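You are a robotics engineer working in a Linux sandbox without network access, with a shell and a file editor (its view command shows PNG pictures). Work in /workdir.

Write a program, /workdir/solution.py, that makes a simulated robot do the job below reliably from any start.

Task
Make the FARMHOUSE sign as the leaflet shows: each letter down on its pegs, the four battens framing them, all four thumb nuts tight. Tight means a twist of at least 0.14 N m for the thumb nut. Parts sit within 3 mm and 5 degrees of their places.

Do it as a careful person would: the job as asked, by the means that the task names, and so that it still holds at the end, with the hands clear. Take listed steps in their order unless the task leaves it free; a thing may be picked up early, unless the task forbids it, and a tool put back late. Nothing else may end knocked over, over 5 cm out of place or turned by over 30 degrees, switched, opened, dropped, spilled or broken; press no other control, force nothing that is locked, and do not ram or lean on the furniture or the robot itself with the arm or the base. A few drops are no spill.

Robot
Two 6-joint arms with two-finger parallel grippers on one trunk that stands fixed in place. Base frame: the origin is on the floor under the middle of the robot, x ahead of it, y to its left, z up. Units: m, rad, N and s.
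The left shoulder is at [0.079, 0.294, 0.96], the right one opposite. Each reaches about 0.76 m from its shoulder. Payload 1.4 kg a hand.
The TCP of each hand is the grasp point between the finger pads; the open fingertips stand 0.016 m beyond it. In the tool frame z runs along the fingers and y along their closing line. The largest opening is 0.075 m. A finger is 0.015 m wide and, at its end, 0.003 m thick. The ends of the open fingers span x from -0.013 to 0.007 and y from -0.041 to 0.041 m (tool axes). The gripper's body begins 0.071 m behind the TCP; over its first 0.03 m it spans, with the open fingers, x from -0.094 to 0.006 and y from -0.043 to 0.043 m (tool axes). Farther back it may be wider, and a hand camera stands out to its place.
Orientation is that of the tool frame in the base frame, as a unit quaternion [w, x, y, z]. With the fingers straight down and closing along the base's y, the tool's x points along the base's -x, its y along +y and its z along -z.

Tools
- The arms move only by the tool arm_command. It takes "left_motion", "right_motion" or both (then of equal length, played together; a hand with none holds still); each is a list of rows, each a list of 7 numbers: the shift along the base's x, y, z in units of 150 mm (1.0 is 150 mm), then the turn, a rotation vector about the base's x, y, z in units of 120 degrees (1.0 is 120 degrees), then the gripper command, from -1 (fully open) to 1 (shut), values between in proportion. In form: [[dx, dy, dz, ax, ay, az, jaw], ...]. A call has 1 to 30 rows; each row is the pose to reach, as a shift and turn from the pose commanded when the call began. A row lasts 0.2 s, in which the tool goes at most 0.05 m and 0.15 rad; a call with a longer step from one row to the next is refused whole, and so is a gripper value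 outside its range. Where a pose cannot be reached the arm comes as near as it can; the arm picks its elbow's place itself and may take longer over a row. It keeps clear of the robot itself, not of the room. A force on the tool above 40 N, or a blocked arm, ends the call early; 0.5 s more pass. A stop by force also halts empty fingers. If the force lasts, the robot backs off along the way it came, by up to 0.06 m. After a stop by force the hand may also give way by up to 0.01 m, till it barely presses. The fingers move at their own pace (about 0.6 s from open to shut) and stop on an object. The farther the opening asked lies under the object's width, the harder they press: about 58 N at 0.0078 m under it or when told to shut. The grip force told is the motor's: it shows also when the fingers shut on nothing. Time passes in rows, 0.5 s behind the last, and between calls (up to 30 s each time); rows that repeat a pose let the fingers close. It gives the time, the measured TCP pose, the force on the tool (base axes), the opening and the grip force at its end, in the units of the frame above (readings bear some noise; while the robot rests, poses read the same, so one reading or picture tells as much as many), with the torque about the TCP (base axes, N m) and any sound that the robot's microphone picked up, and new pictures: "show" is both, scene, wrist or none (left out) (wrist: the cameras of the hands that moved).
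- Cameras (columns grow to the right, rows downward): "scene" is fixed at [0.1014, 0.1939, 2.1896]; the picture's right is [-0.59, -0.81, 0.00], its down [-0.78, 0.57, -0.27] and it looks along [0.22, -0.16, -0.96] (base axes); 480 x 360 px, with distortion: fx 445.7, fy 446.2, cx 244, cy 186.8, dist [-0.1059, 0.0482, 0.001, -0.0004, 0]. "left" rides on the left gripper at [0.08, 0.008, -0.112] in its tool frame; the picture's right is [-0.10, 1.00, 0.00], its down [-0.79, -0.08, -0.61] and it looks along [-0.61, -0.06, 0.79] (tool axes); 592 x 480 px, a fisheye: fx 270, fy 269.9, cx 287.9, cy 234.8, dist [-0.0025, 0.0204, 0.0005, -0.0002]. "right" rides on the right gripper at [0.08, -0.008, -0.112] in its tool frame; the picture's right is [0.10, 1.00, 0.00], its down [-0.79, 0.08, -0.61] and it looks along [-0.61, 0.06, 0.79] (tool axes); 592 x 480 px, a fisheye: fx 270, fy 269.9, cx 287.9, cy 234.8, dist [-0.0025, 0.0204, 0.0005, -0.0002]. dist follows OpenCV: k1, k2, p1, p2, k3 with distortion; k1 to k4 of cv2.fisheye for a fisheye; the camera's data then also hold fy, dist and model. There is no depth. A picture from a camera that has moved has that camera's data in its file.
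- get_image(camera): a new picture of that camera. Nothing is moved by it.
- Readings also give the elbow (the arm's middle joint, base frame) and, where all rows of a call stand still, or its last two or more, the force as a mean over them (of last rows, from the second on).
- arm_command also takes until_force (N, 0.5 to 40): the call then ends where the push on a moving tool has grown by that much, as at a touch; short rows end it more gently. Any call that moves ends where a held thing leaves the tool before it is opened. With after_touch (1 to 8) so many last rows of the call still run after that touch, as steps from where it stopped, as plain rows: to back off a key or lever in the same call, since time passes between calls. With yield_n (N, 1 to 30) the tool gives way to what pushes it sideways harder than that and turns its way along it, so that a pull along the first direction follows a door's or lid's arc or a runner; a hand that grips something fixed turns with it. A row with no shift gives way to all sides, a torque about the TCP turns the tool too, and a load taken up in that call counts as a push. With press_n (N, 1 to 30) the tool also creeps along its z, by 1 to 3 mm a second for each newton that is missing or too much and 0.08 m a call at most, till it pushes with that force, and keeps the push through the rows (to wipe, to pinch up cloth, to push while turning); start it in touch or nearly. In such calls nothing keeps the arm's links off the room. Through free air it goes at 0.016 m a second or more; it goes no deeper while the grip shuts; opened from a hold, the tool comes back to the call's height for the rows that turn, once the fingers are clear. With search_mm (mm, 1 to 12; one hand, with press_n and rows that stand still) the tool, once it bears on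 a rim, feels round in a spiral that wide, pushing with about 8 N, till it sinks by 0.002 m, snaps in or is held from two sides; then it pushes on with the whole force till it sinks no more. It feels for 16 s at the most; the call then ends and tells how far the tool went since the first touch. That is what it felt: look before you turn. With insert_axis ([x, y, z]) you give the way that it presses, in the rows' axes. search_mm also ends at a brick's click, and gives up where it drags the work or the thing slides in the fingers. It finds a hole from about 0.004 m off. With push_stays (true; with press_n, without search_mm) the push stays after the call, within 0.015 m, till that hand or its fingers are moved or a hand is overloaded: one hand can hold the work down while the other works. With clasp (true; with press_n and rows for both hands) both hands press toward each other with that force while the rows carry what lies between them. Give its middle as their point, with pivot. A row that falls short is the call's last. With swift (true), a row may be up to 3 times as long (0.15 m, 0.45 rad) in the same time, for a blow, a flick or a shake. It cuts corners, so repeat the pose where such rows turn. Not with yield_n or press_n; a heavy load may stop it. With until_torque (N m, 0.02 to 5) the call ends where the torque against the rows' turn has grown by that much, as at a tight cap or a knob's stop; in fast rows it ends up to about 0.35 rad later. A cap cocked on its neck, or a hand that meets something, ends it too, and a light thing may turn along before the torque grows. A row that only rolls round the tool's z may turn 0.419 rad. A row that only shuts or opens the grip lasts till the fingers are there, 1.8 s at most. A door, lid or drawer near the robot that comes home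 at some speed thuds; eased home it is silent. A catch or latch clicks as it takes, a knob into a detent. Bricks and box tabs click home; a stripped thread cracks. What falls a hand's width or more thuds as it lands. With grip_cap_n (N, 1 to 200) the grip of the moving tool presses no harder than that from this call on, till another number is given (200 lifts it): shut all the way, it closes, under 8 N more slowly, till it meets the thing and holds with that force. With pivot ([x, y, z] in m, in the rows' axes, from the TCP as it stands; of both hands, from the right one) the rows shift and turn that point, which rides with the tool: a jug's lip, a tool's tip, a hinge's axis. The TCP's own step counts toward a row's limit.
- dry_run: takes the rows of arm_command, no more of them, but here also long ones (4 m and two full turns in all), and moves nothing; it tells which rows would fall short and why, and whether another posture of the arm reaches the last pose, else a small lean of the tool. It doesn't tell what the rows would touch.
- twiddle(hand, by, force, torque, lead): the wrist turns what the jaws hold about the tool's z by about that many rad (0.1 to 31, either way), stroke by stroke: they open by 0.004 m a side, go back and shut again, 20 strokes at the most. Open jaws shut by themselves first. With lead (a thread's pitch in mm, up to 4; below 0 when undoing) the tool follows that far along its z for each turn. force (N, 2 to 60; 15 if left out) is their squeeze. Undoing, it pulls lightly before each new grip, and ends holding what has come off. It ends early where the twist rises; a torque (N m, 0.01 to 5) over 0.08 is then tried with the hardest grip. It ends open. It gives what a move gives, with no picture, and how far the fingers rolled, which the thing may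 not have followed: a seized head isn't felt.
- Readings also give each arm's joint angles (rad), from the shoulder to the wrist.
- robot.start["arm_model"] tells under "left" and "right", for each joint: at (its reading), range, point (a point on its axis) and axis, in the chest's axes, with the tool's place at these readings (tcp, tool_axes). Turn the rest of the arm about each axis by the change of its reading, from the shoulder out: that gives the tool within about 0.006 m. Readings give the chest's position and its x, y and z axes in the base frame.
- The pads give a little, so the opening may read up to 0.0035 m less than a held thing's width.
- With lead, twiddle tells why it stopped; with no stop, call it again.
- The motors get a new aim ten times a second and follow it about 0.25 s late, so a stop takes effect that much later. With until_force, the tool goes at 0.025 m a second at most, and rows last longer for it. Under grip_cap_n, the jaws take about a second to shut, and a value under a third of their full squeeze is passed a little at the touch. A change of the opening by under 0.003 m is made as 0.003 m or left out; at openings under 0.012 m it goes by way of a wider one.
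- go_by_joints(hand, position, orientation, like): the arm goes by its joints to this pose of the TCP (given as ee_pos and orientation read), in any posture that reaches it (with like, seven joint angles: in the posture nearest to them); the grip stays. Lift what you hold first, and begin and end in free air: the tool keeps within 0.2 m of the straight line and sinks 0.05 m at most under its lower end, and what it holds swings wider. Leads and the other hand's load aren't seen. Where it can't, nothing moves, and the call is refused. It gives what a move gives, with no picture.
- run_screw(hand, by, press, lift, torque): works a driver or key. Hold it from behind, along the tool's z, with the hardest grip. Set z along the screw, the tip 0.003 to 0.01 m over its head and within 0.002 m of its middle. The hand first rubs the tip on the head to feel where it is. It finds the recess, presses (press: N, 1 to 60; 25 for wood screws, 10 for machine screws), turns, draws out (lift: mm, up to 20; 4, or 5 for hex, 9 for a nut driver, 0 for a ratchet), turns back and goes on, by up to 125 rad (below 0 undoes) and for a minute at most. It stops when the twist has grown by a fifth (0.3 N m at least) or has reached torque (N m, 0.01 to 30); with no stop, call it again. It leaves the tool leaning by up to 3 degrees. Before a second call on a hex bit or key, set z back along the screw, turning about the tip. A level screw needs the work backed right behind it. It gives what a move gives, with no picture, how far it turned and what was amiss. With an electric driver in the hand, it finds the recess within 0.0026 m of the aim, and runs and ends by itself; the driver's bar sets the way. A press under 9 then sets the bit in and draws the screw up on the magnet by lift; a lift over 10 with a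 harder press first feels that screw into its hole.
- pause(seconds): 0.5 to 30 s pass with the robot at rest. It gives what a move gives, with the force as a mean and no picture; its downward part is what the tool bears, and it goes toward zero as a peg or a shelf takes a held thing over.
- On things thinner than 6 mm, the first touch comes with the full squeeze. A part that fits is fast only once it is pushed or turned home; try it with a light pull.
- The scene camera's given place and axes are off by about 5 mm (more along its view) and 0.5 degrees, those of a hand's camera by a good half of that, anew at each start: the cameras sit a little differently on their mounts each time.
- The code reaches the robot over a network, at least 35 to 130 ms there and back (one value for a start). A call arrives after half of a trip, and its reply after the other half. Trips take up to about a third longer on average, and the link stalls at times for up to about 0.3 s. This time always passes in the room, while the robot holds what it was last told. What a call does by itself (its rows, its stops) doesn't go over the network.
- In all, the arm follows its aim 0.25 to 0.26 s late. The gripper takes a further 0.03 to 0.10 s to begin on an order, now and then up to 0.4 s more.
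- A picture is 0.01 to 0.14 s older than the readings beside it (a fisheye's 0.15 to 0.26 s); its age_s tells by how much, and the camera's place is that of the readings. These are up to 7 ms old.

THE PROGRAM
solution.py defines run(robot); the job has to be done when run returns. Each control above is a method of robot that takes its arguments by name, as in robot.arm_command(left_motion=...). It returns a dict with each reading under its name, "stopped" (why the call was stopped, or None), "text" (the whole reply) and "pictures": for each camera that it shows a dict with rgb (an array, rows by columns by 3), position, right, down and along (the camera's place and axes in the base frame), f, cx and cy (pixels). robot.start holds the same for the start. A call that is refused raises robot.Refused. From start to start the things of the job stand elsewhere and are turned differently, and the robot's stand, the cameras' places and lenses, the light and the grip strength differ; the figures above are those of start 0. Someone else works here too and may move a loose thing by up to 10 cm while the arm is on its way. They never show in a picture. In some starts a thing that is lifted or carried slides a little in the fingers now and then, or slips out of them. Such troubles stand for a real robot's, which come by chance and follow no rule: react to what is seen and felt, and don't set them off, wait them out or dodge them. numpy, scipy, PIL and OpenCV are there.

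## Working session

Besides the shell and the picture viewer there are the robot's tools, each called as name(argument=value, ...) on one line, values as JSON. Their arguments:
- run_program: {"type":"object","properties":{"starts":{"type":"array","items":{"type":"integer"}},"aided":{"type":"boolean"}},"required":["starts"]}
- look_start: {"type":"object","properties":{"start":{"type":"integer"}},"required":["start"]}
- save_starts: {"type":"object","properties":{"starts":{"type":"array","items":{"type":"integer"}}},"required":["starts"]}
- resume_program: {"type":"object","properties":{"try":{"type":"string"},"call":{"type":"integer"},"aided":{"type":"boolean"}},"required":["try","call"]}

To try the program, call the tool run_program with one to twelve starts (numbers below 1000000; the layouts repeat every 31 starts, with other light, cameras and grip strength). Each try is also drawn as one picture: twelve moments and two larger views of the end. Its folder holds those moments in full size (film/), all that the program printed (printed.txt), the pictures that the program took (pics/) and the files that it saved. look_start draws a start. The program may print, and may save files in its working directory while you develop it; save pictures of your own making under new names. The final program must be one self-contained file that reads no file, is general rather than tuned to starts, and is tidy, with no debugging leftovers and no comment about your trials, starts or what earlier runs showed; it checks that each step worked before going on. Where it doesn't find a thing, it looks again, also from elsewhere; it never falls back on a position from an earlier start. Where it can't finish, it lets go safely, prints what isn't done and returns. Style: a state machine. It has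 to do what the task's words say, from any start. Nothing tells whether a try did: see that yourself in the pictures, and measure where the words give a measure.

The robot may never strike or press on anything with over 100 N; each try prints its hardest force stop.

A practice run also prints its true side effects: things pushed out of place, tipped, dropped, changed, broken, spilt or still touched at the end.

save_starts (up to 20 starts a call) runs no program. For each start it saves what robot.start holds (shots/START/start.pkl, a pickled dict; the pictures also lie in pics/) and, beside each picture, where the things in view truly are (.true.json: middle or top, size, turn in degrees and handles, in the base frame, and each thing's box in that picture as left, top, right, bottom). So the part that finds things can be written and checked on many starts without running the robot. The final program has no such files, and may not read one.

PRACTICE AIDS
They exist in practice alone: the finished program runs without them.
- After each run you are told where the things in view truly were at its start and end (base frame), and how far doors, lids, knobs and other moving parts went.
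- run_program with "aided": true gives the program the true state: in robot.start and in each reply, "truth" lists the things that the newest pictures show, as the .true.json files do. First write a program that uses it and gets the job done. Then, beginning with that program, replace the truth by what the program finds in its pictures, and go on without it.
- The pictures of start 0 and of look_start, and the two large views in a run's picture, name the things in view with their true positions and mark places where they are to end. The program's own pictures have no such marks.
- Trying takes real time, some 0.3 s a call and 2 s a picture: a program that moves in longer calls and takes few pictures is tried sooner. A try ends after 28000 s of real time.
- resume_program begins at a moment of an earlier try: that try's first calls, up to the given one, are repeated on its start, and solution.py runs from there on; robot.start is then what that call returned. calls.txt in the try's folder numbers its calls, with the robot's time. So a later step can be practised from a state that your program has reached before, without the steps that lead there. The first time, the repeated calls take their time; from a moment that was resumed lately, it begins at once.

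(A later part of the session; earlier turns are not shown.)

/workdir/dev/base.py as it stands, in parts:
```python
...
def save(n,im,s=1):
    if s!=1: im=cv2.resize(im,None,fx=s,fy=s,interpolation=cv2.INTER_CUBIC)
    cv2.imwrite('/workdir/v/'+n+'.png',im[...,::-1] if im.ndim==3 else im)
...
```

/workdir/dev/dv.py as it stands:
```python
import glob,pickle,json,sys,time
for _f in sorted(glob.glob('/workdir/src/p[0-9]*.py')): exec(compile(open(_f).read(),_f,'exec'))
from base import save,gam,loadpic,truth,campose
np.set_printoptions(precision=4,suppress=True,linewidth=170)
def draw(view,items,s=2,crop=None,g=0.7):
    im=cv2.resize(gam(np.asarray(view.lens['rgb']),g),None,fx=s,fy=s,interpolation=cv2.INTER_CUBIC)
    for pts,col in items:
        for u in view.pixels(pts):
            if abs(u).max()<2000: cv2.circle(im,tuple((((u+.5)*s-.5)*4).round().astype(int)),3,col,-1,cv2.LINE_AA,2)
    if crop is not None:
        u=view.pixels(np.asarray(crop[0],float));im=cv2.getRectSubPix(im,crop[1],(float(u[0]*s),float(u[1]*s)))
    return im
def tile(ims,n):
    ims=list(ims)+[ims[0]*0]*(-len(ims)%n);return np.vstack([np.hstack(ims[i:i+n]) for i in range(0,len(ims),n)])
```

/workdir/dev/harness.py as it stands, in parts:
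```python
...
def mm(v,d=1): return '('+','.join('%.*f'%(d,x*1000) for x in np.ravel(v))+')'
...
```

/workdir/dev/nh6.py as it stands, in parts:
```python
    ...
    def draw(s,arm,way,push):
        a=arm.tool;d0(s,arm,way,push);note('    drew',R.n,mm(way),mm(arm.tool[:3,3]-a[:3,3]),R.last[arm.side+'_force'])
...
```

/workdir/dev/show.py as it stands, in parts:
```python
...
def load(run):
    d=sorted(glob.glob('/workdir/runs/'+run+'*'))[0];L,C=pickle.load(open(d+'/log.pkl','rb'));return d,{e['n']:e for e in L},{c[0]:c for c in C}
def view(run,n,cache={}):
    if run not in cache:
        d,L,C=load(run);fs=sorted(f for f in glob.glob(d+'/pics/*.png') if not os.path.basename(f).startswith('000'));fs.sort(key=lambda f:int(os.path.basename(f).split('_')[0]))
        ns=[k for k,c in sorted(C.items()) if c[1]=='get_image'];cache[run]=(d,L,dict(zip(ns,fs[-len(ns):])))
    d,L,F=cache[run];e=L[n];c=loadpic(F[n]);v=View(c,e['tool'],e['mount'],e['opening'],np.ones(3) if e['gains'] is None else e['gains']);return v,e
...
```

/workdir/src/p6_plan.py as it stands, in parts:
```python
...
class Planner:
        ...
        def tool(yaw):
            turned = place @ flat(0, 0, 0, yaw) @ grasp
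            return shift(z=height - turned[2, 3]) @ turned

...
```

```bash
cd /workdir; cat dev/fm1.py dev/pl7.py dev/pl1.py dev/nh6.py dev/harness.py dev/ed.py; cat solution.py
```

```text
from pl1 import *
for st in map(int,sys.argv[1:]):
    tb,arms,P=fake(st)
    for p in tb.parts:
        if p.shape is not NUT: p.place=tb.free_places(p.shape)[0];p.pose=p.place
        else: p.pose=None
    p=tb.parts[-1];print(st,arms[0].calibration.state[:2])
    for v in (260,245,230,215,200,190,184,170,160,140,110,90):
        print('%4d'%v,*['%4.1f'%c if np.isfinite(c) else '  - ' for c in [P.fetch_cost(p,np.array([u*MM,v*MM,0])) for u in range(-480,1,30)]],flush=True)
from pl1 import *
from harness import mm
for st in map(int,sys.argv[1:]):
    tb,arms,P=fake(st)
    for p in tb.parts:
        if p.shape is not NUT: p.place=tb.free_places(p.shape)[0];p.pose=p.place
    for p in [p for p in tb.parts if p.shape is NUT and p.pose is not None]:
        at=p.pose[:3,3]*[1,1,0];p.pose=lying(NUT,np.eye(3),at);o=[];t0=time.time();r=min(norm(a.offset(at)) for a in arms)
        if r<.63: continue
        for i in range(6):
            pu=P.pull(p)
            if pu:
                a,T,w=pu;o.append('PULL %s p%.0f yaw%.0f elbow%.2f w%s'%(a.side[0],np.arccos(-T[2,2])/DEG,np.arctan2(T[1,2],T[0,2])/DEG,a.joints_for(T)[2],mm(w[:2],0)));p.pose=lying(NUT,np.eye(3),p.pose[:3,3]+w);continue
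            pl=P.plan(p)
            if not pl: o.append('NONE');break
            (a,h),=pl.holds.items();T=p.pose@h.coming;G=pl.goal@h.tool
            o.append('%s%.0f p%.0f/%.0f%s t%.0f'%(a.side[0],pl.cost,np.arccos(-T[2,2])/DEG,np.arccos(-G[2,2])/DEG,mm(pl.goal[:2,3],0),tilt_of(pl.goal)/DEG));break
        print(st,'x%.2f'%arms[0].calibration.state[0],mm(at[:2],0),'r%.3f'%r,' | '.join(o),'%.0fs'%(time.time()-t0),flush=True)
from lay import *
def fake(st):
    B,T=layout(st);cal=Calibration();cal.state[:4]=[*B[:3,3],yaw_of(B)]
    arms=[Arm(s,cal,{s+'_joint angles':[0,0,0,1.57,1.57,1.57,0],s+'_opening':.075,s+'_moment':[0,0,0]}) for s in SIDES]
    tb=Table()
    for t in T:
        n=t['name'];sh=LETTERS[n[4].upper()] if 'letter' in n else SHORT if 'short' in n else LONG if 'long' in n else NUT if 'nut' in n else None
        if sh is None: continue
        M=inverse(B)@flat(*t['centre'],t['yaw']*DEG)
        if t['tilt']>3 and sh is not NUT:
            q=apply(inverse(MAT_PLACE),M[:3,3])[:2];o=np.abs(q)-MAT.outline.max(0);d=np.zeros(3);d[o.argmax()]=np.sign(q[o.argmax()])
            M[:3,:3]=turn(np.cross(UP,d)*t['tilt']*DEG)@M[:3,:3]
        ps=[p for p in tb.parts if p.shape is sh and p.pose is None]
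        if ps and not any(p.pose is not None and p.covers(sh,M) for p in tb.parts): ps[0].pose=M;ps[0].merit=100
    return tb,arms,Planner(tb,arms)
def desc(pl):
    return '%s%s:%s%.1f'%(pl.part.shape.name[0] if pl.part.shape.kind=='letter' else pl.part.shape.name[:2],'' if pl.place is not None else '*',''.join(a.side[0]+('p' if h.pressed else '') for a,h in pl.holds.items()),pl.cost)
if __name__=='__main__':
  for st in (map(int,sys.argv[1:]) if sys.argv[1:] else range(31)):
    tb,arms,P=fake(st);t0=time.time();o=[]
    for k in range(30):
        ps=[p for p in tb.open_parts() if p.pose is not None and p.shape is not NUT]
        if not ps:
            un=[p for p in tb.open_parts() if p.shape is not NUT]
            if not un: break
            for p in un: p.place=tb.free_places(p.shape)[0];p.pose=p.place;o.append('?'+p.shape.name[:2])
            continue
        ps.sort(key=lambda p:abs(PLACES[p.shape][0][0,3])+(p.pose[1,3] if p.shape is LONG else 0));pl=None
        for p in ps:
            pl=P.direct(p,p.pose)
            if pl and pl.cost<2.5: break
        else:
            pls=[x for x in(P.plan(p) for p in ps) if x];pl=min(pls,key=lambda x:x.cost,default=None)
        if pl is None: o.append('STUCK'+str([p.shape.name for p in ps]));break
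        o.append(desc(pl));pl.part.pose=pl.goal;pl.part.place=pl.place
    print(st,*o,'%.0fs'%(time.time()-t0),flush=True)
from dv import *
import dv
from harness import note,mm
def hook(job,R):
    job.wake();job.calibrate()
    def op(s):
        ps=[p for p in s.parts if p.shape is NUT and p.place is None and p.failures<9]
        far=[p for p in ps if p.pose is not None and min(norm(a.offset(p.pose[:3,3])) for a in job.cell.arms)>.655]
        if sys._getframe(1).f_code.co_name=='choose_nut':
            note('  nuts',*['%s r%.3f f%d'%(mm(p.pose[:3,3],0),min(norm(a.offset(p.pose[:3,3])) for a in job.cell.arms),p.failures) for p in ps])
            return far or ps
        return ps
    Table.open_parts=op
    d0=Body.draw
    def draw(s,arm,way,push):
        a=arm.tool;d0(s,arm,way,push);note('    drew',R.n,mm(way),mm(arm.tool[:3,3]-a[:3,3]),R.last[arm.side+'_force'])
    Body.draw=draw
    job.survey()
    dv.LOOSE_TURNS=0.5
    def tighten(s): return None
    Job.tighten=tighten
    job.run(job.choose)
"""dev wrapper: logs, checkpoints, resume"""
import sys,os,io,traceback,copyreg
import dv
from dv import *
from rec import Rec
class Pk(pickle.Pickler):
    def persistent_id(s,o):
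        if isinstance(o,Rec): return 'robot'
        if isinstance(o,Shape): return 'shape:'+o.name
        if isinstance(o,np.ndarray) and o.shape==(4,4):
            for sh,ps in PLACES.items():
                for i,p in enumerate(ps):
                    if p is o: return 'place:%s:%d'%(sh.name,i)
SH={s.name:s for s in list(PLACES)+[BOARD,MAT,PIN,STUD]}
def dumps(o): f=io.BytesIO();Pk(f).dump(o);return f.getvalue()
def loads(b,robot=None):
    class Un(pickle.Unpickler):
        def persistent_load(s,i):
            if i=='robot': return robot
            a=i.split(':');return SH[a[1]] if a[0]=='shape' else PLACES[SH[a[1]]][int(a[2])]
    return Un(io.BytesIO(b)).load()
LOG=[];ST=['',None]
def note(*a):
    open('trace.txt','a').write(' '.join(str(x) for x in a)+'\n')
def mm(v,d=1): return '('+','.join('%.*f'%(d,x*1000) for x in np.ravel(v))+')'
def install(R):
    see0=Cell.see;meas0=Cell.measure;fb0=dv.fit_board;last={}
    def fb(*a,**k): last['f']=fb0(*a,**k);return last['f']
    dv.fit_board=fb
    def see(s,arm,*a,**k):
        before=arm.tool;v=see0(s,arm,*a,**k);f=last['f'];v.n=R.n
        LOG.append(dict(n=R.n,state=ST[0],side=arm.side,tool=v.tool,model=before,mount=arm.mount,gains=arm.gains,opening=arm.opening,q=arm.q,cmd=arm.command,board=s.calibration.board,tied=v.tied,fits=[],solids=[(a.name,b) for a,b in s.table.solids()]))
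        note('  see',R.n,arm.side[0],'%.2f/%d'%(f.share,f.count),mm(f.pose[:3,3]-before[:3,3]),'o%.1f'%(arm.opening*1e3));return v
    def meas(s,view,part,pose,*a,**k):
        f=meas0(s,view,part,pose,*a,**k);LOG[-1]['fits'].append((part.shape.name,pose,f and f.pose));j=ST[1]
        if j.plan and part is j.plan.part:
            if f is None: note('    fit',part.shape.name,'none')
            else:
                ref=j.plan.goal if ST[0] in('align','check','insert','lay_down','engage') else pose
                h=at_height(part.shape.holes,-part.shape.height/2);h=h[norm(apply(ref,h)-view.tool[:3,3],axis=1)<.25]
                note('    fit',part.shape.name,'%.2f/%d'%(f.share,f.count),*[mm(x) for x in apply(f.pose,h)-apply(ref,h)],'tilt%.1f'%(tilt_of(f.pose)/DEG))
        return f
    fo0=Body.follow
    def fo(s,paths,*a,**k):
        try: fo0(s,paths,*a,**k)
        finally:
            if ST[0] in('insert','lay_down','engage','start_thread','drag','seat','tighten'): note('    move',R.n,*[mm(arm.tool[:3,3]-arm.tool_at(p[-1])[:3,3])+' F'+str(R.last[arm.side+'_force']) for arm,p in paths.items()])
    Body.follow=fo
    Cell.see=see;Cell.measure=meas
    import nh4;nh4.logways()
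def find_checkpoint(robot,at):
    C=pickle.load(open('/workdir/runs/%s/ck.pkl'%at[0],'rb'));return at[1],C[at[1]][2],C[at[1]][3]
def main(robot,stop=None,first=None,hook=None,at=None):
    R=Rec(robot);R.last=robot.start;install(R);CK={}
    if robot.start['t']>0:
        n,name,b=find_checkpoint(robot,at);job=loads(b,R);R.last=r0=R.pause(seconds=.5);R.n=n+1;state=getattr(job,first or name);print('resumed',n,name)
    else: job=Job(R);state=job.wake
    ST[1]=job;t0=time.time();dv.print=lambda *a:note('PRINT',*a)
    def wrapstate(name):
        f=getattr(Job,name)
        def g(s):
            ST[0]=name;r=R.last;CK[R.n]=(r['t'],list(r['left_joint angles'])+list(r['right_joint angles']),name,dumps(s))
            pl=s.plan;extra=''
            if name=='approach': extra='%s %s cost%.1f at%s yaw%.0f tilt%.0f '%(pl.part.shape.name,'stop' if pl.place is None else '',pl.cost,mm(pl.part.pose[:3,3],0),yaw_of(pl.part.pose)/DEG,tilt_of(pl.part.pose)/DEG)+' '.join('%s w%.0f o%.0f p%.0f l%.0f'%(a.side,h.width*1e3,h.opening*1e3,np.arcsin((pl.part.pose@h.coming)[2,0])/-DEG,np.arcsin((pl.part.pose@h.coming)[2,1])/DEG) for a,h in pl.holds.items())+(' to%s tilt%.0f'%(mm(pl.goal[:3,3],0),tilt_of(pl.goal)/DEG) if pl.place is None else '')
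            note(name,R.n,'t%.0f'%r['t'],'rt%.0f'%(time.time()-t0),extra)
            if name=='choose': flush()
            if stop and stop(s,name): return None
            try: return f(s)
            except Exception as e: note('!!',type(e).__name__,e,R.n);raise
        g.__name__=name;setattr(Job,name,g)
    def flush():
        pickle.dump(CK,open('ck.pkl','wb'));pickle.dump((LOG,R.calls),open('log.pkl','wb'))
    for name in dv.STATES if hasattr(dv,'STATES') else [k for k,f in vars(Job).items() if callable(f) and f.__code__.co_argcount==1 and not k.startswith('_') and 'return self.' in (__import__('inspect').getsource(f)) or k=='finish']: wrapstate(name)
    try:
        if hook: hook(job,R)
        else: job.run(getattr(job,state.__name__))
    finally:
        r=R.last;CK[R.n]=(r['t'],list(r['left_joint angles'])+list(r['right_joint angles']),'choose',dumps(job));flush()
        note('end',R.n,'board',job.cell.calibration.state[:4])
def sub(p,*pairs):
    import glob
    p=glob.glob('/workdir/src/'+p+'*')[0];s=open(p).read()
    for a,b in zip(pairs[::2],pairs[1::2]):
        if isinstance(a,tuple):
            assert s.count(a[0])==1,(p,a,s.count(a[0]));i=s.index(a[0]);j=s.index(a[1],i) if a[1] else len(s);s=s[:i]+b+s[j:]
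        else:
            assert s.count(a)==1,(p,a,s.count(a));s=s.replace(a,b)
    open(p,'w').write(s)
import sys,time
sys.path.insert(0,'/workdir/dev')
import harness,nh6
T0=time.time()
def run(robot): harness.main(robot,stop=lambda j,n: n=='choose' and time.time()-T0>1900,hook=nh6.hook)
```

```bash
cd /workdir; ls runs | tail -15; grep -v "^  see" runs/029_start48/trace.txt | cut -c1-170 | sed -n 1,260p | awk '{printf "%s\n",$0}' | grep -n "" | sed -n 60,260p
```

```text
028_start5
028_start8
028_start9
029_start33
029_start36
029_start39
029_start40
029_start44
029_start45
029_start47
029_start48
029_start52
029_start54
029_start57
029_start58
60:engage 120 t224 rt439 
61:    move 121 (1.2,4.7,8.4) F[-4.8, 0.8, 12.2]
62:    fit thumb nut 1.00/23 (0.4,2.1,16.4) tilt0.1
63:    fit thumb nut 1.00/23 (0.5,2.3,16.3) tilt0.1
64:retry 124 t230 rt469 
65:align 125 t232 rt474 
66:    fit thumb nut 1.00/23 (-1.7,-0.9,12.6) tilt0.7
67:    fit thumb nut 1.00/23 (0.6,1.5,12.7) tilt0.6
68:engage 128 t233 rt482 
69:    move 129 (1.2,0.6,0.2) F[-3.4, -0.6, 7.3]
70:    fit thumb nut 1.00/23 (0.8,-1.7,8.3) tilt1.1
71:    fit thumb nut 1.00/23 (0.8,-1.6,8.3) tilt1.2
72:retry 132 t240 rt512 
73:align 133 t241 rt519 
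74:    fit thumb nut 1.00/23 (0.9,-1.8,8.4) tilt1.1
75:    fit thumb nut 1.00/22 (1.1,-2.3,9.1) tilt1.0
76:    fit thumb nut 1.00/23 (1.0,-2.2,8.9) tilt1.1
77:    fit thumb nut 1.00/23 (1.1,-2.4,9.1) tilt1.1
78:    fit thumb nut 1.00/23 (1.1,-2.3,9.1) tilt1.1
79:    fit thumb nut 1.00/23 (2.1,-2.8,18.3) tilt0.9
80:    fit thumb nut 1.00/23 (0.9,-1.9,8.4) tilt0.9
81:engage 146 t252 rt578 
82:    move 147 (1.6,1.8,1.2) F[-6.1, 0.1, 7.0]
83:    fit thumb nut 1.00/23 (0.7,-1.9,8.3) tilt1.2
84:    fit thumb nut 1.00/23 (0.8,-1.8,8.2) tilt1.1
85:retry 150 t258 rt607 
86:align 151 t260 rt615 
87:    fit thumb nut 1.00/23 (1.0,-2.3,8.8) tilt1.1
88:    fit thumb nut 1.00/22 (1.1,-2.5,9.1) tilt0.9
89:    fit thumb nut 1.00/22 (1.1,-2.2,8.8) tilt0.8
90:    fit thumb nut 1.00/22 (1.1,-2.1,8.9) tilt0.7
91:    fit thumb nut 1.00/23 (0.8,-0.9,10.2) tilt0.9
92:    fit thumb nut 1.00/23 (1.0,-1.8,9.4) tilt0.8
93:    fit thumb nut 1.00/22 (-1.9,-0.1,18.2) tilt0.9
94:engage 164 t271 rt681 
95:    move 165 (2.3,-0.9,-3.0) F[-2.1, 0.9, 6.3]
96:    fit thumb nut 1.00/23 (0.5,-2.0,8.3) tilt3.0
97:    fit thumb nut 1.00/23 (0.5,-2.0,8.2) tilt2.9
98:retry 168 t277 rt714 
99:align 169 t279 rt722 
100:    fit thumb nut 1.00/23 (1.1,-2.6,9.3) tilt1.3
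101:    fit thumb nut 1.00/22 (1.1,-2.4,9.1) tilt1.0
102:    fit thumb nut 1.00/22 (1.2,-2.6,9.4) tilt1.0
103:    fit thumb nut 1.00/22 (1.2,-2.6,9.3) tilt0.8
104:    fit thumb nut 1.00/22 (1.2,-2.3,9.3) tilt0.8
105:    fit thumb nut 1.00/22 (1.2,-2.5,9.4) tilt0.8
106:    fit thumb nut 1.00/23 (1.2,-2.5,9.4) tilt0.8
107:engage 182 t289 rt790 
108:    move 183 (1.4,-1.3,-5.7) F[-0.8, -0.4, 3.1]
109:    fit thumb nut 1.00/23 (0.7,-1.9,8.9) tilt1.3
110:    fit thumb nut 1.00/23 (0.7,-1.9,8.6) tilt1.5
111:retry 186 t296 rt823 
112:align 187 t298 rt833 
113:    fit thumb nut 0.95/21 (-4.3,-4.4,20.7) tilt1.7
114:    fit thumb nut 1.00/22 (1.0,-2.1,8.7) tilt1.1
115:    fit thumb nut 1.00/22 (1.0,-2.1,8.8) tilt0.8
116:    fit thumb nut 1.00/22 (1.1,-2.2,9.1) tilt1.1
117:    fit thumb nut 1.00/22 (1.1,-2.3,9.3) tilt0.9
118:    fit thumb nut 1.00/22 (1.1,-2.2,9.2) tilt0.8
119:    fit thumb nut 1.00/22 (1.0,-2.3,9.2) tilt0.8
120:engage 200 t308 rt899 
121:    move 201 (0.3,-2.2,-4.4) F[-0.5, 1.1, 2.0]
122:    fit thumb nut 1.00/23 (0.8,-2.4,8.7) tilt2.1
123:    fit thumb nut 1.00/23 (0.7,-2.4,8.4) tilt2.5
124:retry 204 t314 rt932 
125:align 205 t316 rt941 
126:    fit thumb nut 0.95/21 (1.6,-3.3,10.2) tilt1.3
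127:    fit thumb nut 0.86/19 (1.5,-3.2,10.3) tilt1.3
128:    fit thumb nut 0.95/21 (1.6,-3.1,10.4) tilt0.9
129:    fit thumb nut 0.95/21 (-1.1,-1.1,23.2) tilt1.0
130:    fit thumb nut 1.00/22 (1.1,-1.9,9.1) tilt0.3
131:    fit thumb nut 1.00/22 (1.2,-1.8,9.1) tilt0.4
132:    fit thumb nut 1.00/22 (1.0,-1.6,9.1) tilt0.7
133:engage 218 t328 rt1009 
134:    move 219 (-0.2,-0.9,-4.6) F[-1.9, 0.4, 1.6]
135:    fit thumb nut 0.87/20 (0.8,-2.1,8.8) tilt2.3
136:    fit thumb nut 0.96/22 (0.8,-2.3,8.8) tilt2.8
137:retry 222 t334 rt1043 
138:align 223 t336 rt1052 
139:    fit thumb nut 0.95/21 (1.3,-3.0,10.1) tilt2.4
140:    fit thumb nut 0.95/21 (1.4,-3.1,10.1) tilt1.5
141:    fit thumb nut 0.95/21 (1.5,-3.2,10.1) tilt1.1
142:    fit thumb nut 0.95/21 (1.4,-3.1,10.1) tilt0.9
143:    fit thumb nut 0.95/21 (1.3,-4.6,11.8) tilt0.6
144:    fit thumb nut 0.95/21 (1.5,-2.9,10.0) tilt0.3
145:    fit thumb nut 1.00/22 (-4.0,-3.6,19.3) tilt0.8
146:engage 236 t346 rt1115 
147:    move 237 (1.4,-0.5,-3.3) F[-0.1, -1.5, 2.2]
148:    fit thumb nut 0.95/21 (1.0,-2.8,9.2) tilt2.7
149:    fit thumb nut 1.00/23 (0.8,-2.8,8.7) tilt3.3
150:retry 240 t352 rt1147 
151:!! Trouble the thumb nut does not go onto its pins 241
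152:PRINT retry: the thumb nut does not go onto its pins
153:recover 241 t354 rt1156 
154:put_back 241 t354 rt1156 
155:let_go 244 t364 rt1204 
156:choose 247 t369 rt1216 
157:seek 247 t369 rt1216 
158:choose 249 t372 rt1222 
159:choose_nut 249 t372 rt1222 
160:  nuts (412,2,-1) r0.432 f0 (230,199,-9) r0.602 f1 (-471,107,-6) r0.529 f0 (-349,-54,1) r0.351 f2
161:inspect 249 t372 rt1222 
162:    ways a67 (412,2,-1) c0.76 0.00 -0.15@20 -0.20@220 -0.15@180 -0.10
163:    ways a67 (412,2,-1) c0.81 0.00 -0.12@80 -0.25@300 -0.23@260 -0.21
164:choose 257 t392 rt1245 
165:choose_nut 257 t392 rt1245 
166:  nuts (414,1,-1) r0.431 f0 (230,199,-9) r0.602 f1 (-471,107,-6) r0.529 f0 (-349,-54,1) r0.351 f2
167:vet 257 t392 rt1245 
168:approach 261 t392 rt1246 thumb nut  cost0.0 at(414,1,-1) yaw0 tilt0 right w21 o37 p10 l-0
169:    fit thumb nut 0.82/50 (4.8,-1.4,0.7) tilt0.2
170:    fit thumb nut 0.83/49 (0.2,-0.6,0.6) tilt0.3
171:grip 267 t402 rt1259 
172:carry 270 t408 rt1279 
173:    fit thumb nut 1.00/20 (-1.4,1.9,-0.0) tilt0.3
174:align 272 t411 rt1286 
175:    fit thumb nut 0.85/17 (-5.8,-0.1,18.6) tilt0.2
176:    fit thumb nut 1.00/20 (-1.3,2.1,14.0) tilt0.1
177:    fit thumb nut 1.00/20 (0.3,4.1,14.1) tilt0.6
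178:    fit thumb nut 1.00/20 (0.8,3.6,13.4) tilt0.5
179:    fit thumb nut 1.00/20 (0.3,2.0,13.4) tilt0.4
180:engage 281 t417 rt1305 
181:    move 282 (-0.5,-4.5,-7.8) F[1.3, 0.5, 1.6]
182:    fit thumb nut 1.00/20 (-0.4,-5.8,0.1) tilt2.6
183:retry 283 t419 rt1310 
184:align 284 t421 rt1313 
185:    fit thumb nut 1.00/20 (-0.2,-2.1,17.7) tilt0.4
186:    fit thumb nut 1.00/20 (-0.0,0.6,13.0) tilt0.3
187:engage 287 t423 rt1318 
188:    move 288 (-0.3,-3.5,-7.2) F[0.1, 0.6, 2.6]
189:    fit thumb nut 1.00/20 (-0.5,-6.0,0.8) tilt2.3
190:retry 289 t425 rt1324 
191:align 290 t427 rt1326 
192:    fit thumb nut 1.00/20 (-0.4,-1.9,17.0) tilt0.6
193:    fit thumb nut 1.00/20 (-0.2,0.6,12.3) tilt0.3
194:engage 293 t429 rt1332 
195:    move 294 (1.0,-3.0,-5.9) F[-0.5, -0.5, 3.0]
196:    fit thumb nut 1.00/20 (0.6,-5.1,2.1) tilt2.0
197:retry 295 t431 rt1338 
198:align 296 t433 rt1341 
199:    fit thumb nut 1.00/20 (-0.6,-3.0,16.4) tilt0.9
200:    fit thumb nut 1.00/20 (-0.3,2.5,14.8) tilt0.2
201:    fit thumb nut 1.00/20 (0.1,4.6,14.9) tilt0.3
202:    fit thumb nut 1.00/20 (1.1,3.8,14.9) tilt0.2
203:engage 303 t438 rt1353 
204:    move 304 (0.2,-2.7,-5.0) F[0.3, 1.3, 2.5]
205:    fit thumb nut 1.00/20 (1.0,-3.0,3.0) tilt2.0
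206:start_thread 305 t440 rt1358 
207:    move 307 (-1.0,0.4,0.1) F[1.2, 0.1, -4.6]
208:run_down 308 t448 rt1370 
209:!! Lost the thumb nut does not show where it should be 309
210:PRINT run_down: the thumb nut does not show where it should be
211:recover 309 t455 rt1378 
212:let_go 309 t455 rt1378 
213:choose 312 t459 rt1382 
214:seek 312 t459 rt1382 
215:choose 315 t465 rt1389 
216:choose_nut 315 t465 rt1389 
217:  nuts (290,-60,9) r0.344 f1 (230,199,-9) r0.602 f1 (-471,107,-6) r0.529 f0 (-349,-54,1) r0.351 f2
218:inspect 315 t465 rt1389 
219:    ways a66 (290,-60,9) c0.84 0.00 -0.18@20 -0.28@200 -0.27@200 -0.12
220:    ways a66 (290,-60,9) c0.47 -0.03 -0.04@20 -0.02@240 0.00@200 -0.11
221:    ways a47 (290,-60,9) c0.76 0.00 -0.08@260 -0.07@280 -0.20@20 -0.09
222:choose 325 t488 rt1415 
223:choose_nut 325 t488 rt1415 
224:  nuts (279,-60,9) r0.343 f1 (230,199,-9) r0.602 f1 (-471,107,-6) r0.529 f0 (-349,-54,1) r0.351 f2
225:vet 325 t488 rt1415 
226:approach 329 t488 rt1416 thumb nut  cost0.0 at(279,-60,9) yaw0 tilt0 right w21 o37 p10 l-0
227:    fit thumb nut 0.95/58 (2.1,4.4,-1.1) tilt0.1
228:    fit thumb nut 0.88/52 (0.1,1.0,-1.3) tilt0.1
229:grip 336 t500 rt1428 
230:carry 339 t506 rt1440 
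231:    fit thumb nut 1.00/18 (4.9,-1.5,0.0) tilt0.8
232:align 342 t513 rt1455 
233:    fit thumb nut 0.89/16 (0.9,1.3,20.4) tilt0.4
234:    fit thumb nut 1.00/19 (0.3,2.3,14.5) tilt0.1
235:engage 345 t515 rt1461 
236:    move 346 (1.0,-3.5,-7.1) F[-0.7, 0.2, 2.7]
237:    fit thumb nut 1.00/19 (1.0,-5.0,0.9) tilt2.1
238:retry 347 t517 rt1468 
239:align 348 t519 rt1471 
240:    fit thumb nut 1.00/18 (-0.1,-2.3,17.2) tilt0.7
241:    fit thumb nut 1.00/18 (-0.1,0.8,13.4) tilt0.2
242:engage 351 t521 rt1477 
243:    move 352 (-1.2,-2.2,-5.8) F[0.2, -0.4, 2.4]
244:    fit thumb nut 1.00/19 (-1.5,-4.6,2.2) tilt2.0
245:retry 353 t523 rt1483 
246:align 354 t525 rt1486 
247:    fit thumb nut 1.00/18 (-0.4,-2.4,17.8) tilt0.7
248:    fit thumb nut 1.00/18 (0.2,-0.0,12.8) tilt0.4
249:    fit thumb nut 1.00/18 (1.0,1.2,12.8) tilt0.1
250:engage 359 t528 rt1497 
251:    move 360 (-0.1,-1.8,-5.1) F[-0.5, 0.2, 2.4]
252:    fit thumb nut 1.00/19 (0.7,-3.4,2.8) tilt1.7
253:start_thread 361 t530 rt1502 
254:    move 363 (-0.5,-0.2,-0.9) F[-5.3, 1.3, 0.4]
255:run_down 364 t538 rt1516 
256:!! Lost the thumb nut does not show where it should be 365
257:PRINT run_down: the thumb nut does not show where it should be
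258:recover 365 t546 rt1523 
259:let_go 365 t546 rt1523 
260:choose 368 t550 rt1528 
```

```bash
cd /workdir; grep -v "^  see" runs/029_start48/trace.txt | cut -c1-170 | sed -n 36,60p; cat dev/s14.py; cat dev/show.py; ls runs/029_start48 runs/029_start48/pics | head -30; sed -n 1,200p src/p2_shapes.py | grep -n -i "class Nut" 
```

```text
    move 85 (-1.5,2.8,1.2) F[-0.3, 1.0, 6.2]
release 85 t172 rt312 
check 88 t176 rt322 
choose 88 t176 rt322 
choose_nut 88 t176 rt322 
  nuts (412,2,-1) r0.432 f0 (230,199,-9) r0.603 f1 (-471,107,-6) r0.537 f0 (-372,-55,-1) r0.359 f1
inspect 88 t176 rt322 
    ways a67 (-372,-55,-1) c0.62 -0.02 -0.14@120 -0.13@260 -0.02@200 0.00
    ways a66 (-372,-55,-1) c0.69 0.00 -0.08@160 -0.22@100 -0.11@340 -0.23
    ways a56 (-372,-55,-1) c0.61 0.00 -0.17@200 -0.13@260 -0.22@340 -0.26
choose 98 t198 rt360 
choose_nut 98 t198 rt360 
  nuts (412,2,-1) r0.433 f0 (230,199,-9) r0.603 f1 (-471,107,-6) r0.537 f0 (-370,-51,-1) r0.363 f1
vet 98 t198 rt360 
approach 102 t198 rt363 thumb nut  cost0.0 at(-370,-51,-1) yaw0 tilt0 left w21 o37 p10 l-0
    fit thumb nut 0.72/44 (-2.3,-0.1,-0.5) tilt0.0
    fit thumb nut 0.75/44 (0.4,0.1,-0.4) tilt0.1
grip 110 t211 rt391 
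carry 113 t217 rt413 
    fit thumb nut 1.00/23 (-2.2,-2.3,0.0) tilt0.8
align 115 t221 rt421 
    fit thumb nut 1.00/23 (-0.8,0.3,19.4) tilt0.2
    fit thumb nut 1.00/23 (0.3,1.8,16.6) tilt0.2
    fit thumb nut 1.00/23 (0.3,2.0,16.5) tilt0.1
engage 120 t224 rt439 
from show import *
ims=[]
for n in (59,62,65,68,75,78,85,87):
    v,e=view('028_start14',n);P=flat(.359,.071,-.001,0)
    ed=v.visible_edges(NUT.edges,P)
    im=draw(v,[(apply(P,ed[:,:3]),(0,255,0))],4,(P[:3,3],(380,380)),.5);cv2.putText(im,'%d %s'%(n,mm(v.eye,0)),(5,20),0,.6,(255,255,0),2);ims.append(im)
save('o',tile(ims,4))
from dv import *
from harness import SH,mm
def load(run):
    d=sorted(glob.glob('/workdir/runs/'+run+'*'))[0];L,C=pickle.load(open(d+'/log.pkl','rb'));return d,{e['n']:e for e in L},{c[0]:c for c in C}
def view(run,n,cache={}):
    if run not in cache:
        d,L,C=load(run);fs=sorted(f for f in glob.glob(d+'/pics/*.png') if not os.path.basename(f).startswith('000'));fs.sort(key=lambda f:int(os.path.basename(f).split('_')[0]))
        ns=[k for k,c in sorted(C.items()) if c[1]=='get_image'];cache[run]=(d,L,dict(zip(ns,fs[-len(ns):])))
    d,L,F=cache[run];e=L[n];c=loadpic(F[n]);v=View(c,e['tool'],e['mount'],e['opening'],np.ones(3) if e['gains'] is None else e['gains']);return v,e
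import os
def overlay(run,n,s=3,size=(480,400),at=(0,0,0.0),dots=True,g=0.7):
    v,e=view(run,n);it=[]
    for name,p0,p in e['fits'][-1:] if dots==1 else e['fits'] if dots else []:
        sh=SH[name];P=p if p is not None else p0
        ed=v.visible_edges(sh.close_edges,P);it.append((apply(P,ed[:,:3]),(0,255,0) if p is not None else (255,0,0)))
    im=draw(v,it,s,(apply(v.tool,np.array(at)),size) if size else None,g);cv2.putText(im,str(n),(5,20),0,.7,(255,255,0),2);return im
if __name__=='__main__':
    ims=[];s=3;size=(480,400);dots=1;run=None;at=(0,0,0.);cols=4;g=.7
    for a in sys.argv[1:]:
        if '=' in a: exec(a)
        elif '_' in a: run=a
        else: ims.append(overlay(run,int(a),s,size,at,dots,g))
    save('o',tile(ims,min(cols,len(ims))))
runs/029_start48:
calls.txt
ck.pkl
film
film.png
log.pkl
pics
printed.txt
solution.py
trace.txt

runs/029_start48/pics:
000_left.json
000_left.png
000_right.json
000_right.png
000_scene.json
000_scene.png
003_left.json
003_left.png
006_right.json
006_right.png
010_left.json
010_left.png
013_left.json
013_left.png
016_left.json
016_left.png
020_left.json
020_left.png
```

```bash
cd /workdir; sed -n 150,343p src/p2_shapes.py
```

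```text
        self.bores = np.vstack([hole_edges(x, y, top, TIN) for x, y in LETTER_HOLES[name]])
        self.size = len(self.face) + len(self.bores)

    def edges(self, eye):
        return np.vstack([self.face, self.bores])

    def close_edges(self, eye):
        channels = np.r_[np.full(len(self.face), ANY), np.full(len(self.bores), DIM)]
        return np.c_[self.edges(eye)[:, :6], channels]


LETTERS = {name: Letter(name) for name in WORD}


def letter_place(name):
    """Where a letter belongs, in the board's frame: its top's middle, x along the word."""
    return shift((WORD.index(name) - 4) * LETTER_PITCH * MM, 0, LETTER_HEIGHT * MM / 2)


BOARD = Shape("board", "board", [box(BOARD_LENGTH, BOARD_WIDTH)], BOARD_HEIGHT, [], [])
PRINT = np.vstack([edges_along(at_height(np.array(loop) + letter_place(name)[:2, 3] / MM, 0), RED, 3.0, 1.5)
                   for name in WORD for loop in OUTLINES[name]])
BOARD_RIM = edges_along(at_height(BOARD.loops[0], 0), GREEN, 4.0, 3.0)
PEGS = np.vstack([apply(letter_place(name), at_height(LETTERS[name].holes, -LETTER_HEIGHT * MM / 2)) for name in WORD])
STUDS = np.array([[a * STUD_X, b * STUD_Y, 0] for a in (-1, 1) for b in (-1, 1)]) * MM
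MAT = Shape("mat", "mat", [box(860, 340)], MAT_HEIGHT / MM, [], [])
MAT_PLACE = shift(0, 3 * MM, MAT_Z - MAT_HEIGHT / 2)
MAT_EDGE = MAT_PLACE[1, 3] + MAT.outline[:, 1].max()
PIN = Shape("pin", "pin", [arc(0, 0, 2.5, 0, 360, 8)[:-1]], 2 * PEG_HEIGHT / MM, [], [])
STUD = Shape("stud", "pin", [arc(0, 0, 5.5, 0, 360, 8)[:-1]], 2 * STUD_HEIGHT / MM, [], [])


def board_rim(eye):
    """The board's outline against the mat: its upper edge on the far sides, its lower on the near ones."""
    rim = BOARD_RIM.copy()
    rim[(np.cross(rim[:, 3:6], UP) * (eye - rim[:, :3])).sum(1) > 0, 2] = MAT_Z
    return rim


def board_edges(eye):
    return np.vstack([PRINT, board_rim(eye)])


class Batten(Shape):
    """A batten with a half lap and a hole at each end; the lap is its lower or its upper half."""

    def __init__(self, name, length, lap_below, grips):
        end, half, top = length / 2, BATTEN_WIDTH / 2, BATTEN_HEIGHT / 2
        holes = [(-end + half, 0), (end - half, 0)]
        super().__init__(name, name, [box(length, BATTEN_WIDTH)], BATTEN_HEIGHT, holes, grips, symmetric=True)
        self.lap_top = 0.0 if lap_below else top
        up, step = (1 if lap_below else -1), end - BATTEN_WIDTH
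        self.blocks = np.array([[(-step, -half, -top), (step, half, top)],
                                [(-end, -half, self.lap_top - top), (end, half, self.lap_top)]]) * MM
        profile = np.array([(-end, 0, -top), (end, 0, -top), (end, 0, 0), (step, 0, 0), (step, 0, top),
                            (-step, 0, top), (-step, 0, 0), (-end, 0, 0)])[::up] * [1, 1, up]
        across = np.array([0, 1.0, 0])
        normals = np.cross(across, unit(np.roll(profile, -1, 0) - profile))
        rows = []
        for a, b, normal, before in zip(profile, np.roll(profile, -1, 0), normals, np.roll(normals, 1, 0)):
            for start, stop, left, right in ((a - half * across, b - half * across, -across, normal),
                                             (b + half * across, a + half * across, across, normal),
                                             (a + half * across, a - half * across, before, normal)):
                line = edges_along([start, stop], ORANGE, 2.0 if norm(stop - start) < 30 else 3.0, 1.5, closed=False)
                rows.append(np.c_[line, np.tile(np.r_[left, right], (len(line), 1))])
        self.corners = np.vstack(rows)
        self.bores = np.vstack([hole_edges(x, y, self.lap_top, DIM) for x, y in holes])

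    def crossed(self, points, ways):
        """Which rays from points on the surface pass through the batten."""
        low, high = self.blocks[:, None, 0] + 0.3 * MM, self.blocks[:, None, 1] - 0.3 * MM
        a, b = (low - points) / (ways + 1e-12), (high - points) / (ways + 1e-12)
        return (np.maximum(np.minimum(a, b).max(2), 0) < np.maximum(a, b).min(2)).any(0)

    def edges(self, eye):
        """Outer edges where one face shows, and creases where a side shows below a top."""
        edges, left, right = self.corners[:, :7].copy(), self.corners[:, 7:10], self.corners[:, 10:]
        sight = unit(eye - edges[:, :3])
        on_left, on_right = (left * sight).sum(1), (right * sight).sum(1)
        outer = (on_left * on_right < 0) & ~self.crossed(edges[:, :3], -sight)
        crease = (np.minimum(on_left, on_right) > 0.15) & (np.maximum(left[:, 2], right[:, 2]) > 0.5)
        edges[np.where(crease, right[:, 2] > 0.5, on_right > 0), 3:6] *= -1
        edges[crease, 6] = DIM
        edges = np.vstack([edges[outer | crease], self.bores])
        return edges[~self.crossed(edges[:, :3], unit(eye - edges[:, :3]))]

    def close_edges(self, eye):
        edges = super().close_edges(eye)
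        return edges[np.abs(edges[:, 0] - eye[0]) < 0.25]


SHORT = Batten("short batten", BOARD_WIDTH, True, [(0, 0, 90, BATTEN_WIDTH)])
LONG = Batten("long batten", BOARD_LENGTH, False, [(x, 0, 90, BATTEN_WIDTH) for x in (245, -245, 225, -225)])


class Nut(Shape):
    """A thumb nut: two round bodies, the knob and the collar. It can lie at each of the TILTS."""

    # Radius and height as they show: against a bright ground, black looks smaller than it is.
    PROFILE = [(3, -8.4), (6.9, -8.4), (6.9, -3.7), (10.5, -3.7), (10.5, 5), (8.3, 8), (4, 8.5)]
    TILTS = np.array([0, 54, 90, 122, 180]) * DEG
    WIDTH = 21 * MM
    # Between the fingers its outline shows it this much nearer than it is.
    NEARER = 2.2 * MM

    def __init__(self):
        super().__init__("thumb nut", "nut", [arc(0, 0, 11, 0, 360, 16)[:-1]], 18.0, [(0, 0)], [])
        self.rings = [at_height(arc(0, 0, radius, 0, 360, 24)[:-1], z) for radius, z in self.PROFILE]
        self.bodies = [np.vstack(self.rings[3:]), np.vstack(self.rings[1:3])]
        self.rim = np.vstack(self.bodies)[::2] * 1.06 * MM
        self.bore = edges_along(self.rings[0][::-2], LIGHT, 1.0, 0.0)

    def edges(self, eye):
        """The outline against what lies behind, and the bore if that shows."""
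        ahead = unit(eye)
        right = unit(np.cross([0.36, 0.48, 0.8] if abs(ahead[2]) < 0.3 else [1, 0, 0], ahead))
        plane = np.array([right, np.cross(ahead, right)])

        def on_plane(points):
            return np.float32((points - eye) @ plane.T / ((eye - points) @ ahead)[:, None] * norm(eye) / MM)

        hulls = [body[cv2.convexHull(on_plane(body * MM), returnPoints=False)[:, 0]] for body in self.bodies]
        rows = [self.bore] if ahead[2] < -0.5 else []
        for own, other in (hulls, hulls[::-1]):
            edges, cover = edges_along(own, LIGHT, 1.5, 0.0), on_plane(other * MM)
            rows.append(edges[[cv2.pointPolygonTest(cover, at.tolist(), True) < -0.3 for at in on_plane(edges[:, :3])]])
        return np.vstack(rows)


NUT = Nut()


def floor_at(point):
    """The height of the board, the mat or the table under a point."""
    for solid, place, height in ((BOARD, np.eye(4), 0.0), (MAT, MAT_PLACE, MAT_Z)):
        if (np.abs(point[:2] - place[:2, 3]) < solid.outline.max(0) + 3 * MM).all():
            return height
    return TABLE_Z


def lying(shape, R, point, way=UP):
    """The pose, turned by R, in which a part touches its floor, on a line through a point."""
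    def at(floor):
        return point + way * (floor - (shape.rim @ R[2]).min() - point[2]) / way[2]

    return frame(R, at(floor_at(at(MAT_Z))))


def resting(shape, pose, eye=None):
    """The pose in which a part lies squarely on its floor, if it nearly does; it keeps its line of sight."""
    centre, tilt = pose[:3, 3], tilt_of(pose)
    stable = NUT.TILTS[np.abs(NUT.TILTS - tilt).argmin()] if shape is NUT else 0.0
    R = turn(unit(np.cross(UP, pose[:3, 2])) * (stable - tilt)) @ pose[:3, :3]
    rest = lying(shape, R, centre, UP if eye is None else eye - centre)
    return pose if abs(rest[2, 3] - centre[2]) > 13 * MM or (shape is not NUT and tilt > 4 * DEG) else rest


def post_edges(feet, radius, low, high, channel, eye):
    """The two sides of upright round posts, as they show from the eye."""
    rows = []
    for foot in feet:
        toward = unit((eye - foot) * [1, 1, 0])
        across = np.cross(UP, toward)
        for z in np.arange(low, high, 2 * MM):
            for sign in (1, -1):
                rows.append(np.r_[foot + sign * radius * across + z * UP, sign * UP, channel])
    return np.array(rows)


# One finger in the tool's frame, with the jaws shut: the outer edge on the camera's side, and the
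# far edge of its pad.
FINGER_BACK = np.array([(6.5, 2.0, 15.6), (6.5, 2.9, 12), (6.5, 4.9, 0), (6.5, 7, -12), (6.5, 12.9, -26),
                        (6.5, 18.2, -38), (6.5, 24, -56)])
FINGER_PAD = np.array([(4.5, 0, 16), (-4.5, 0, 16), (-8.5, 0, 13), (-21.5, 0.4, -0.5), (-35.5, 1.3, -16),
                       (-52, 2.2, -34)])


def finger_edges(opening):
    rows = []
    for sign in (1, -1):
        for line, way in ((FINGER_BACK[:-1], -sign), (FINGER_PAD[:-1], sign)):
            line = (line + [0, opening / MM / 2, 0]) * [1, sign, 1]
            rows.append(edges_along(line[::way], LIGHT, 1.5, 0.3, closed=False))
    return np.vstack(rows)


def nominal_mount(side):
    """The hand camera in the tool's frame."""
    s = 1 if side == "left" else -1
    u, _, v = np.linalg.svd(np.array([[-0.0985 * s, 0.995, 0], [-0.787, -0.078 * s, -0.612],
                                      [-0.609, -0.060 * s, 0.791]]).T)
    return frame(u @ v, (0.08, 0.008 * s, -0.1113))
```

```bash
cd /workdir/dev; cat > s48.py <<'E'
from show import *
ims=[]
for n in [int(a) for a in sys.argv[1:]]:
    d,L,C=load('029_start48')
    n=min(L,key=lambda k:abs(k-n))
    v,e=view('029_start48',n)
    st=min(STUDS,key=lambda s:norm(s-v.tool[:3,3]))
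    pts=np.array([st+UP*z*MM for z in range(0,31,3)])
    im=draw(v,[(pts,(0,255,0))],4,(st+UP*.02,(440,440)),.6);cv2.putText(im,'%d %s'%(n,mm(st,0)),(5,20),0,.6,(255,255,0),2);ims.append(im)
save('o',tile(ims,4))
E
python3 s48.py 119 121 126 130 272 280 283 303 315 317 321 331; cat ../runs/029_start48/printed.txt | tail -30
```

```text
(no output)
```

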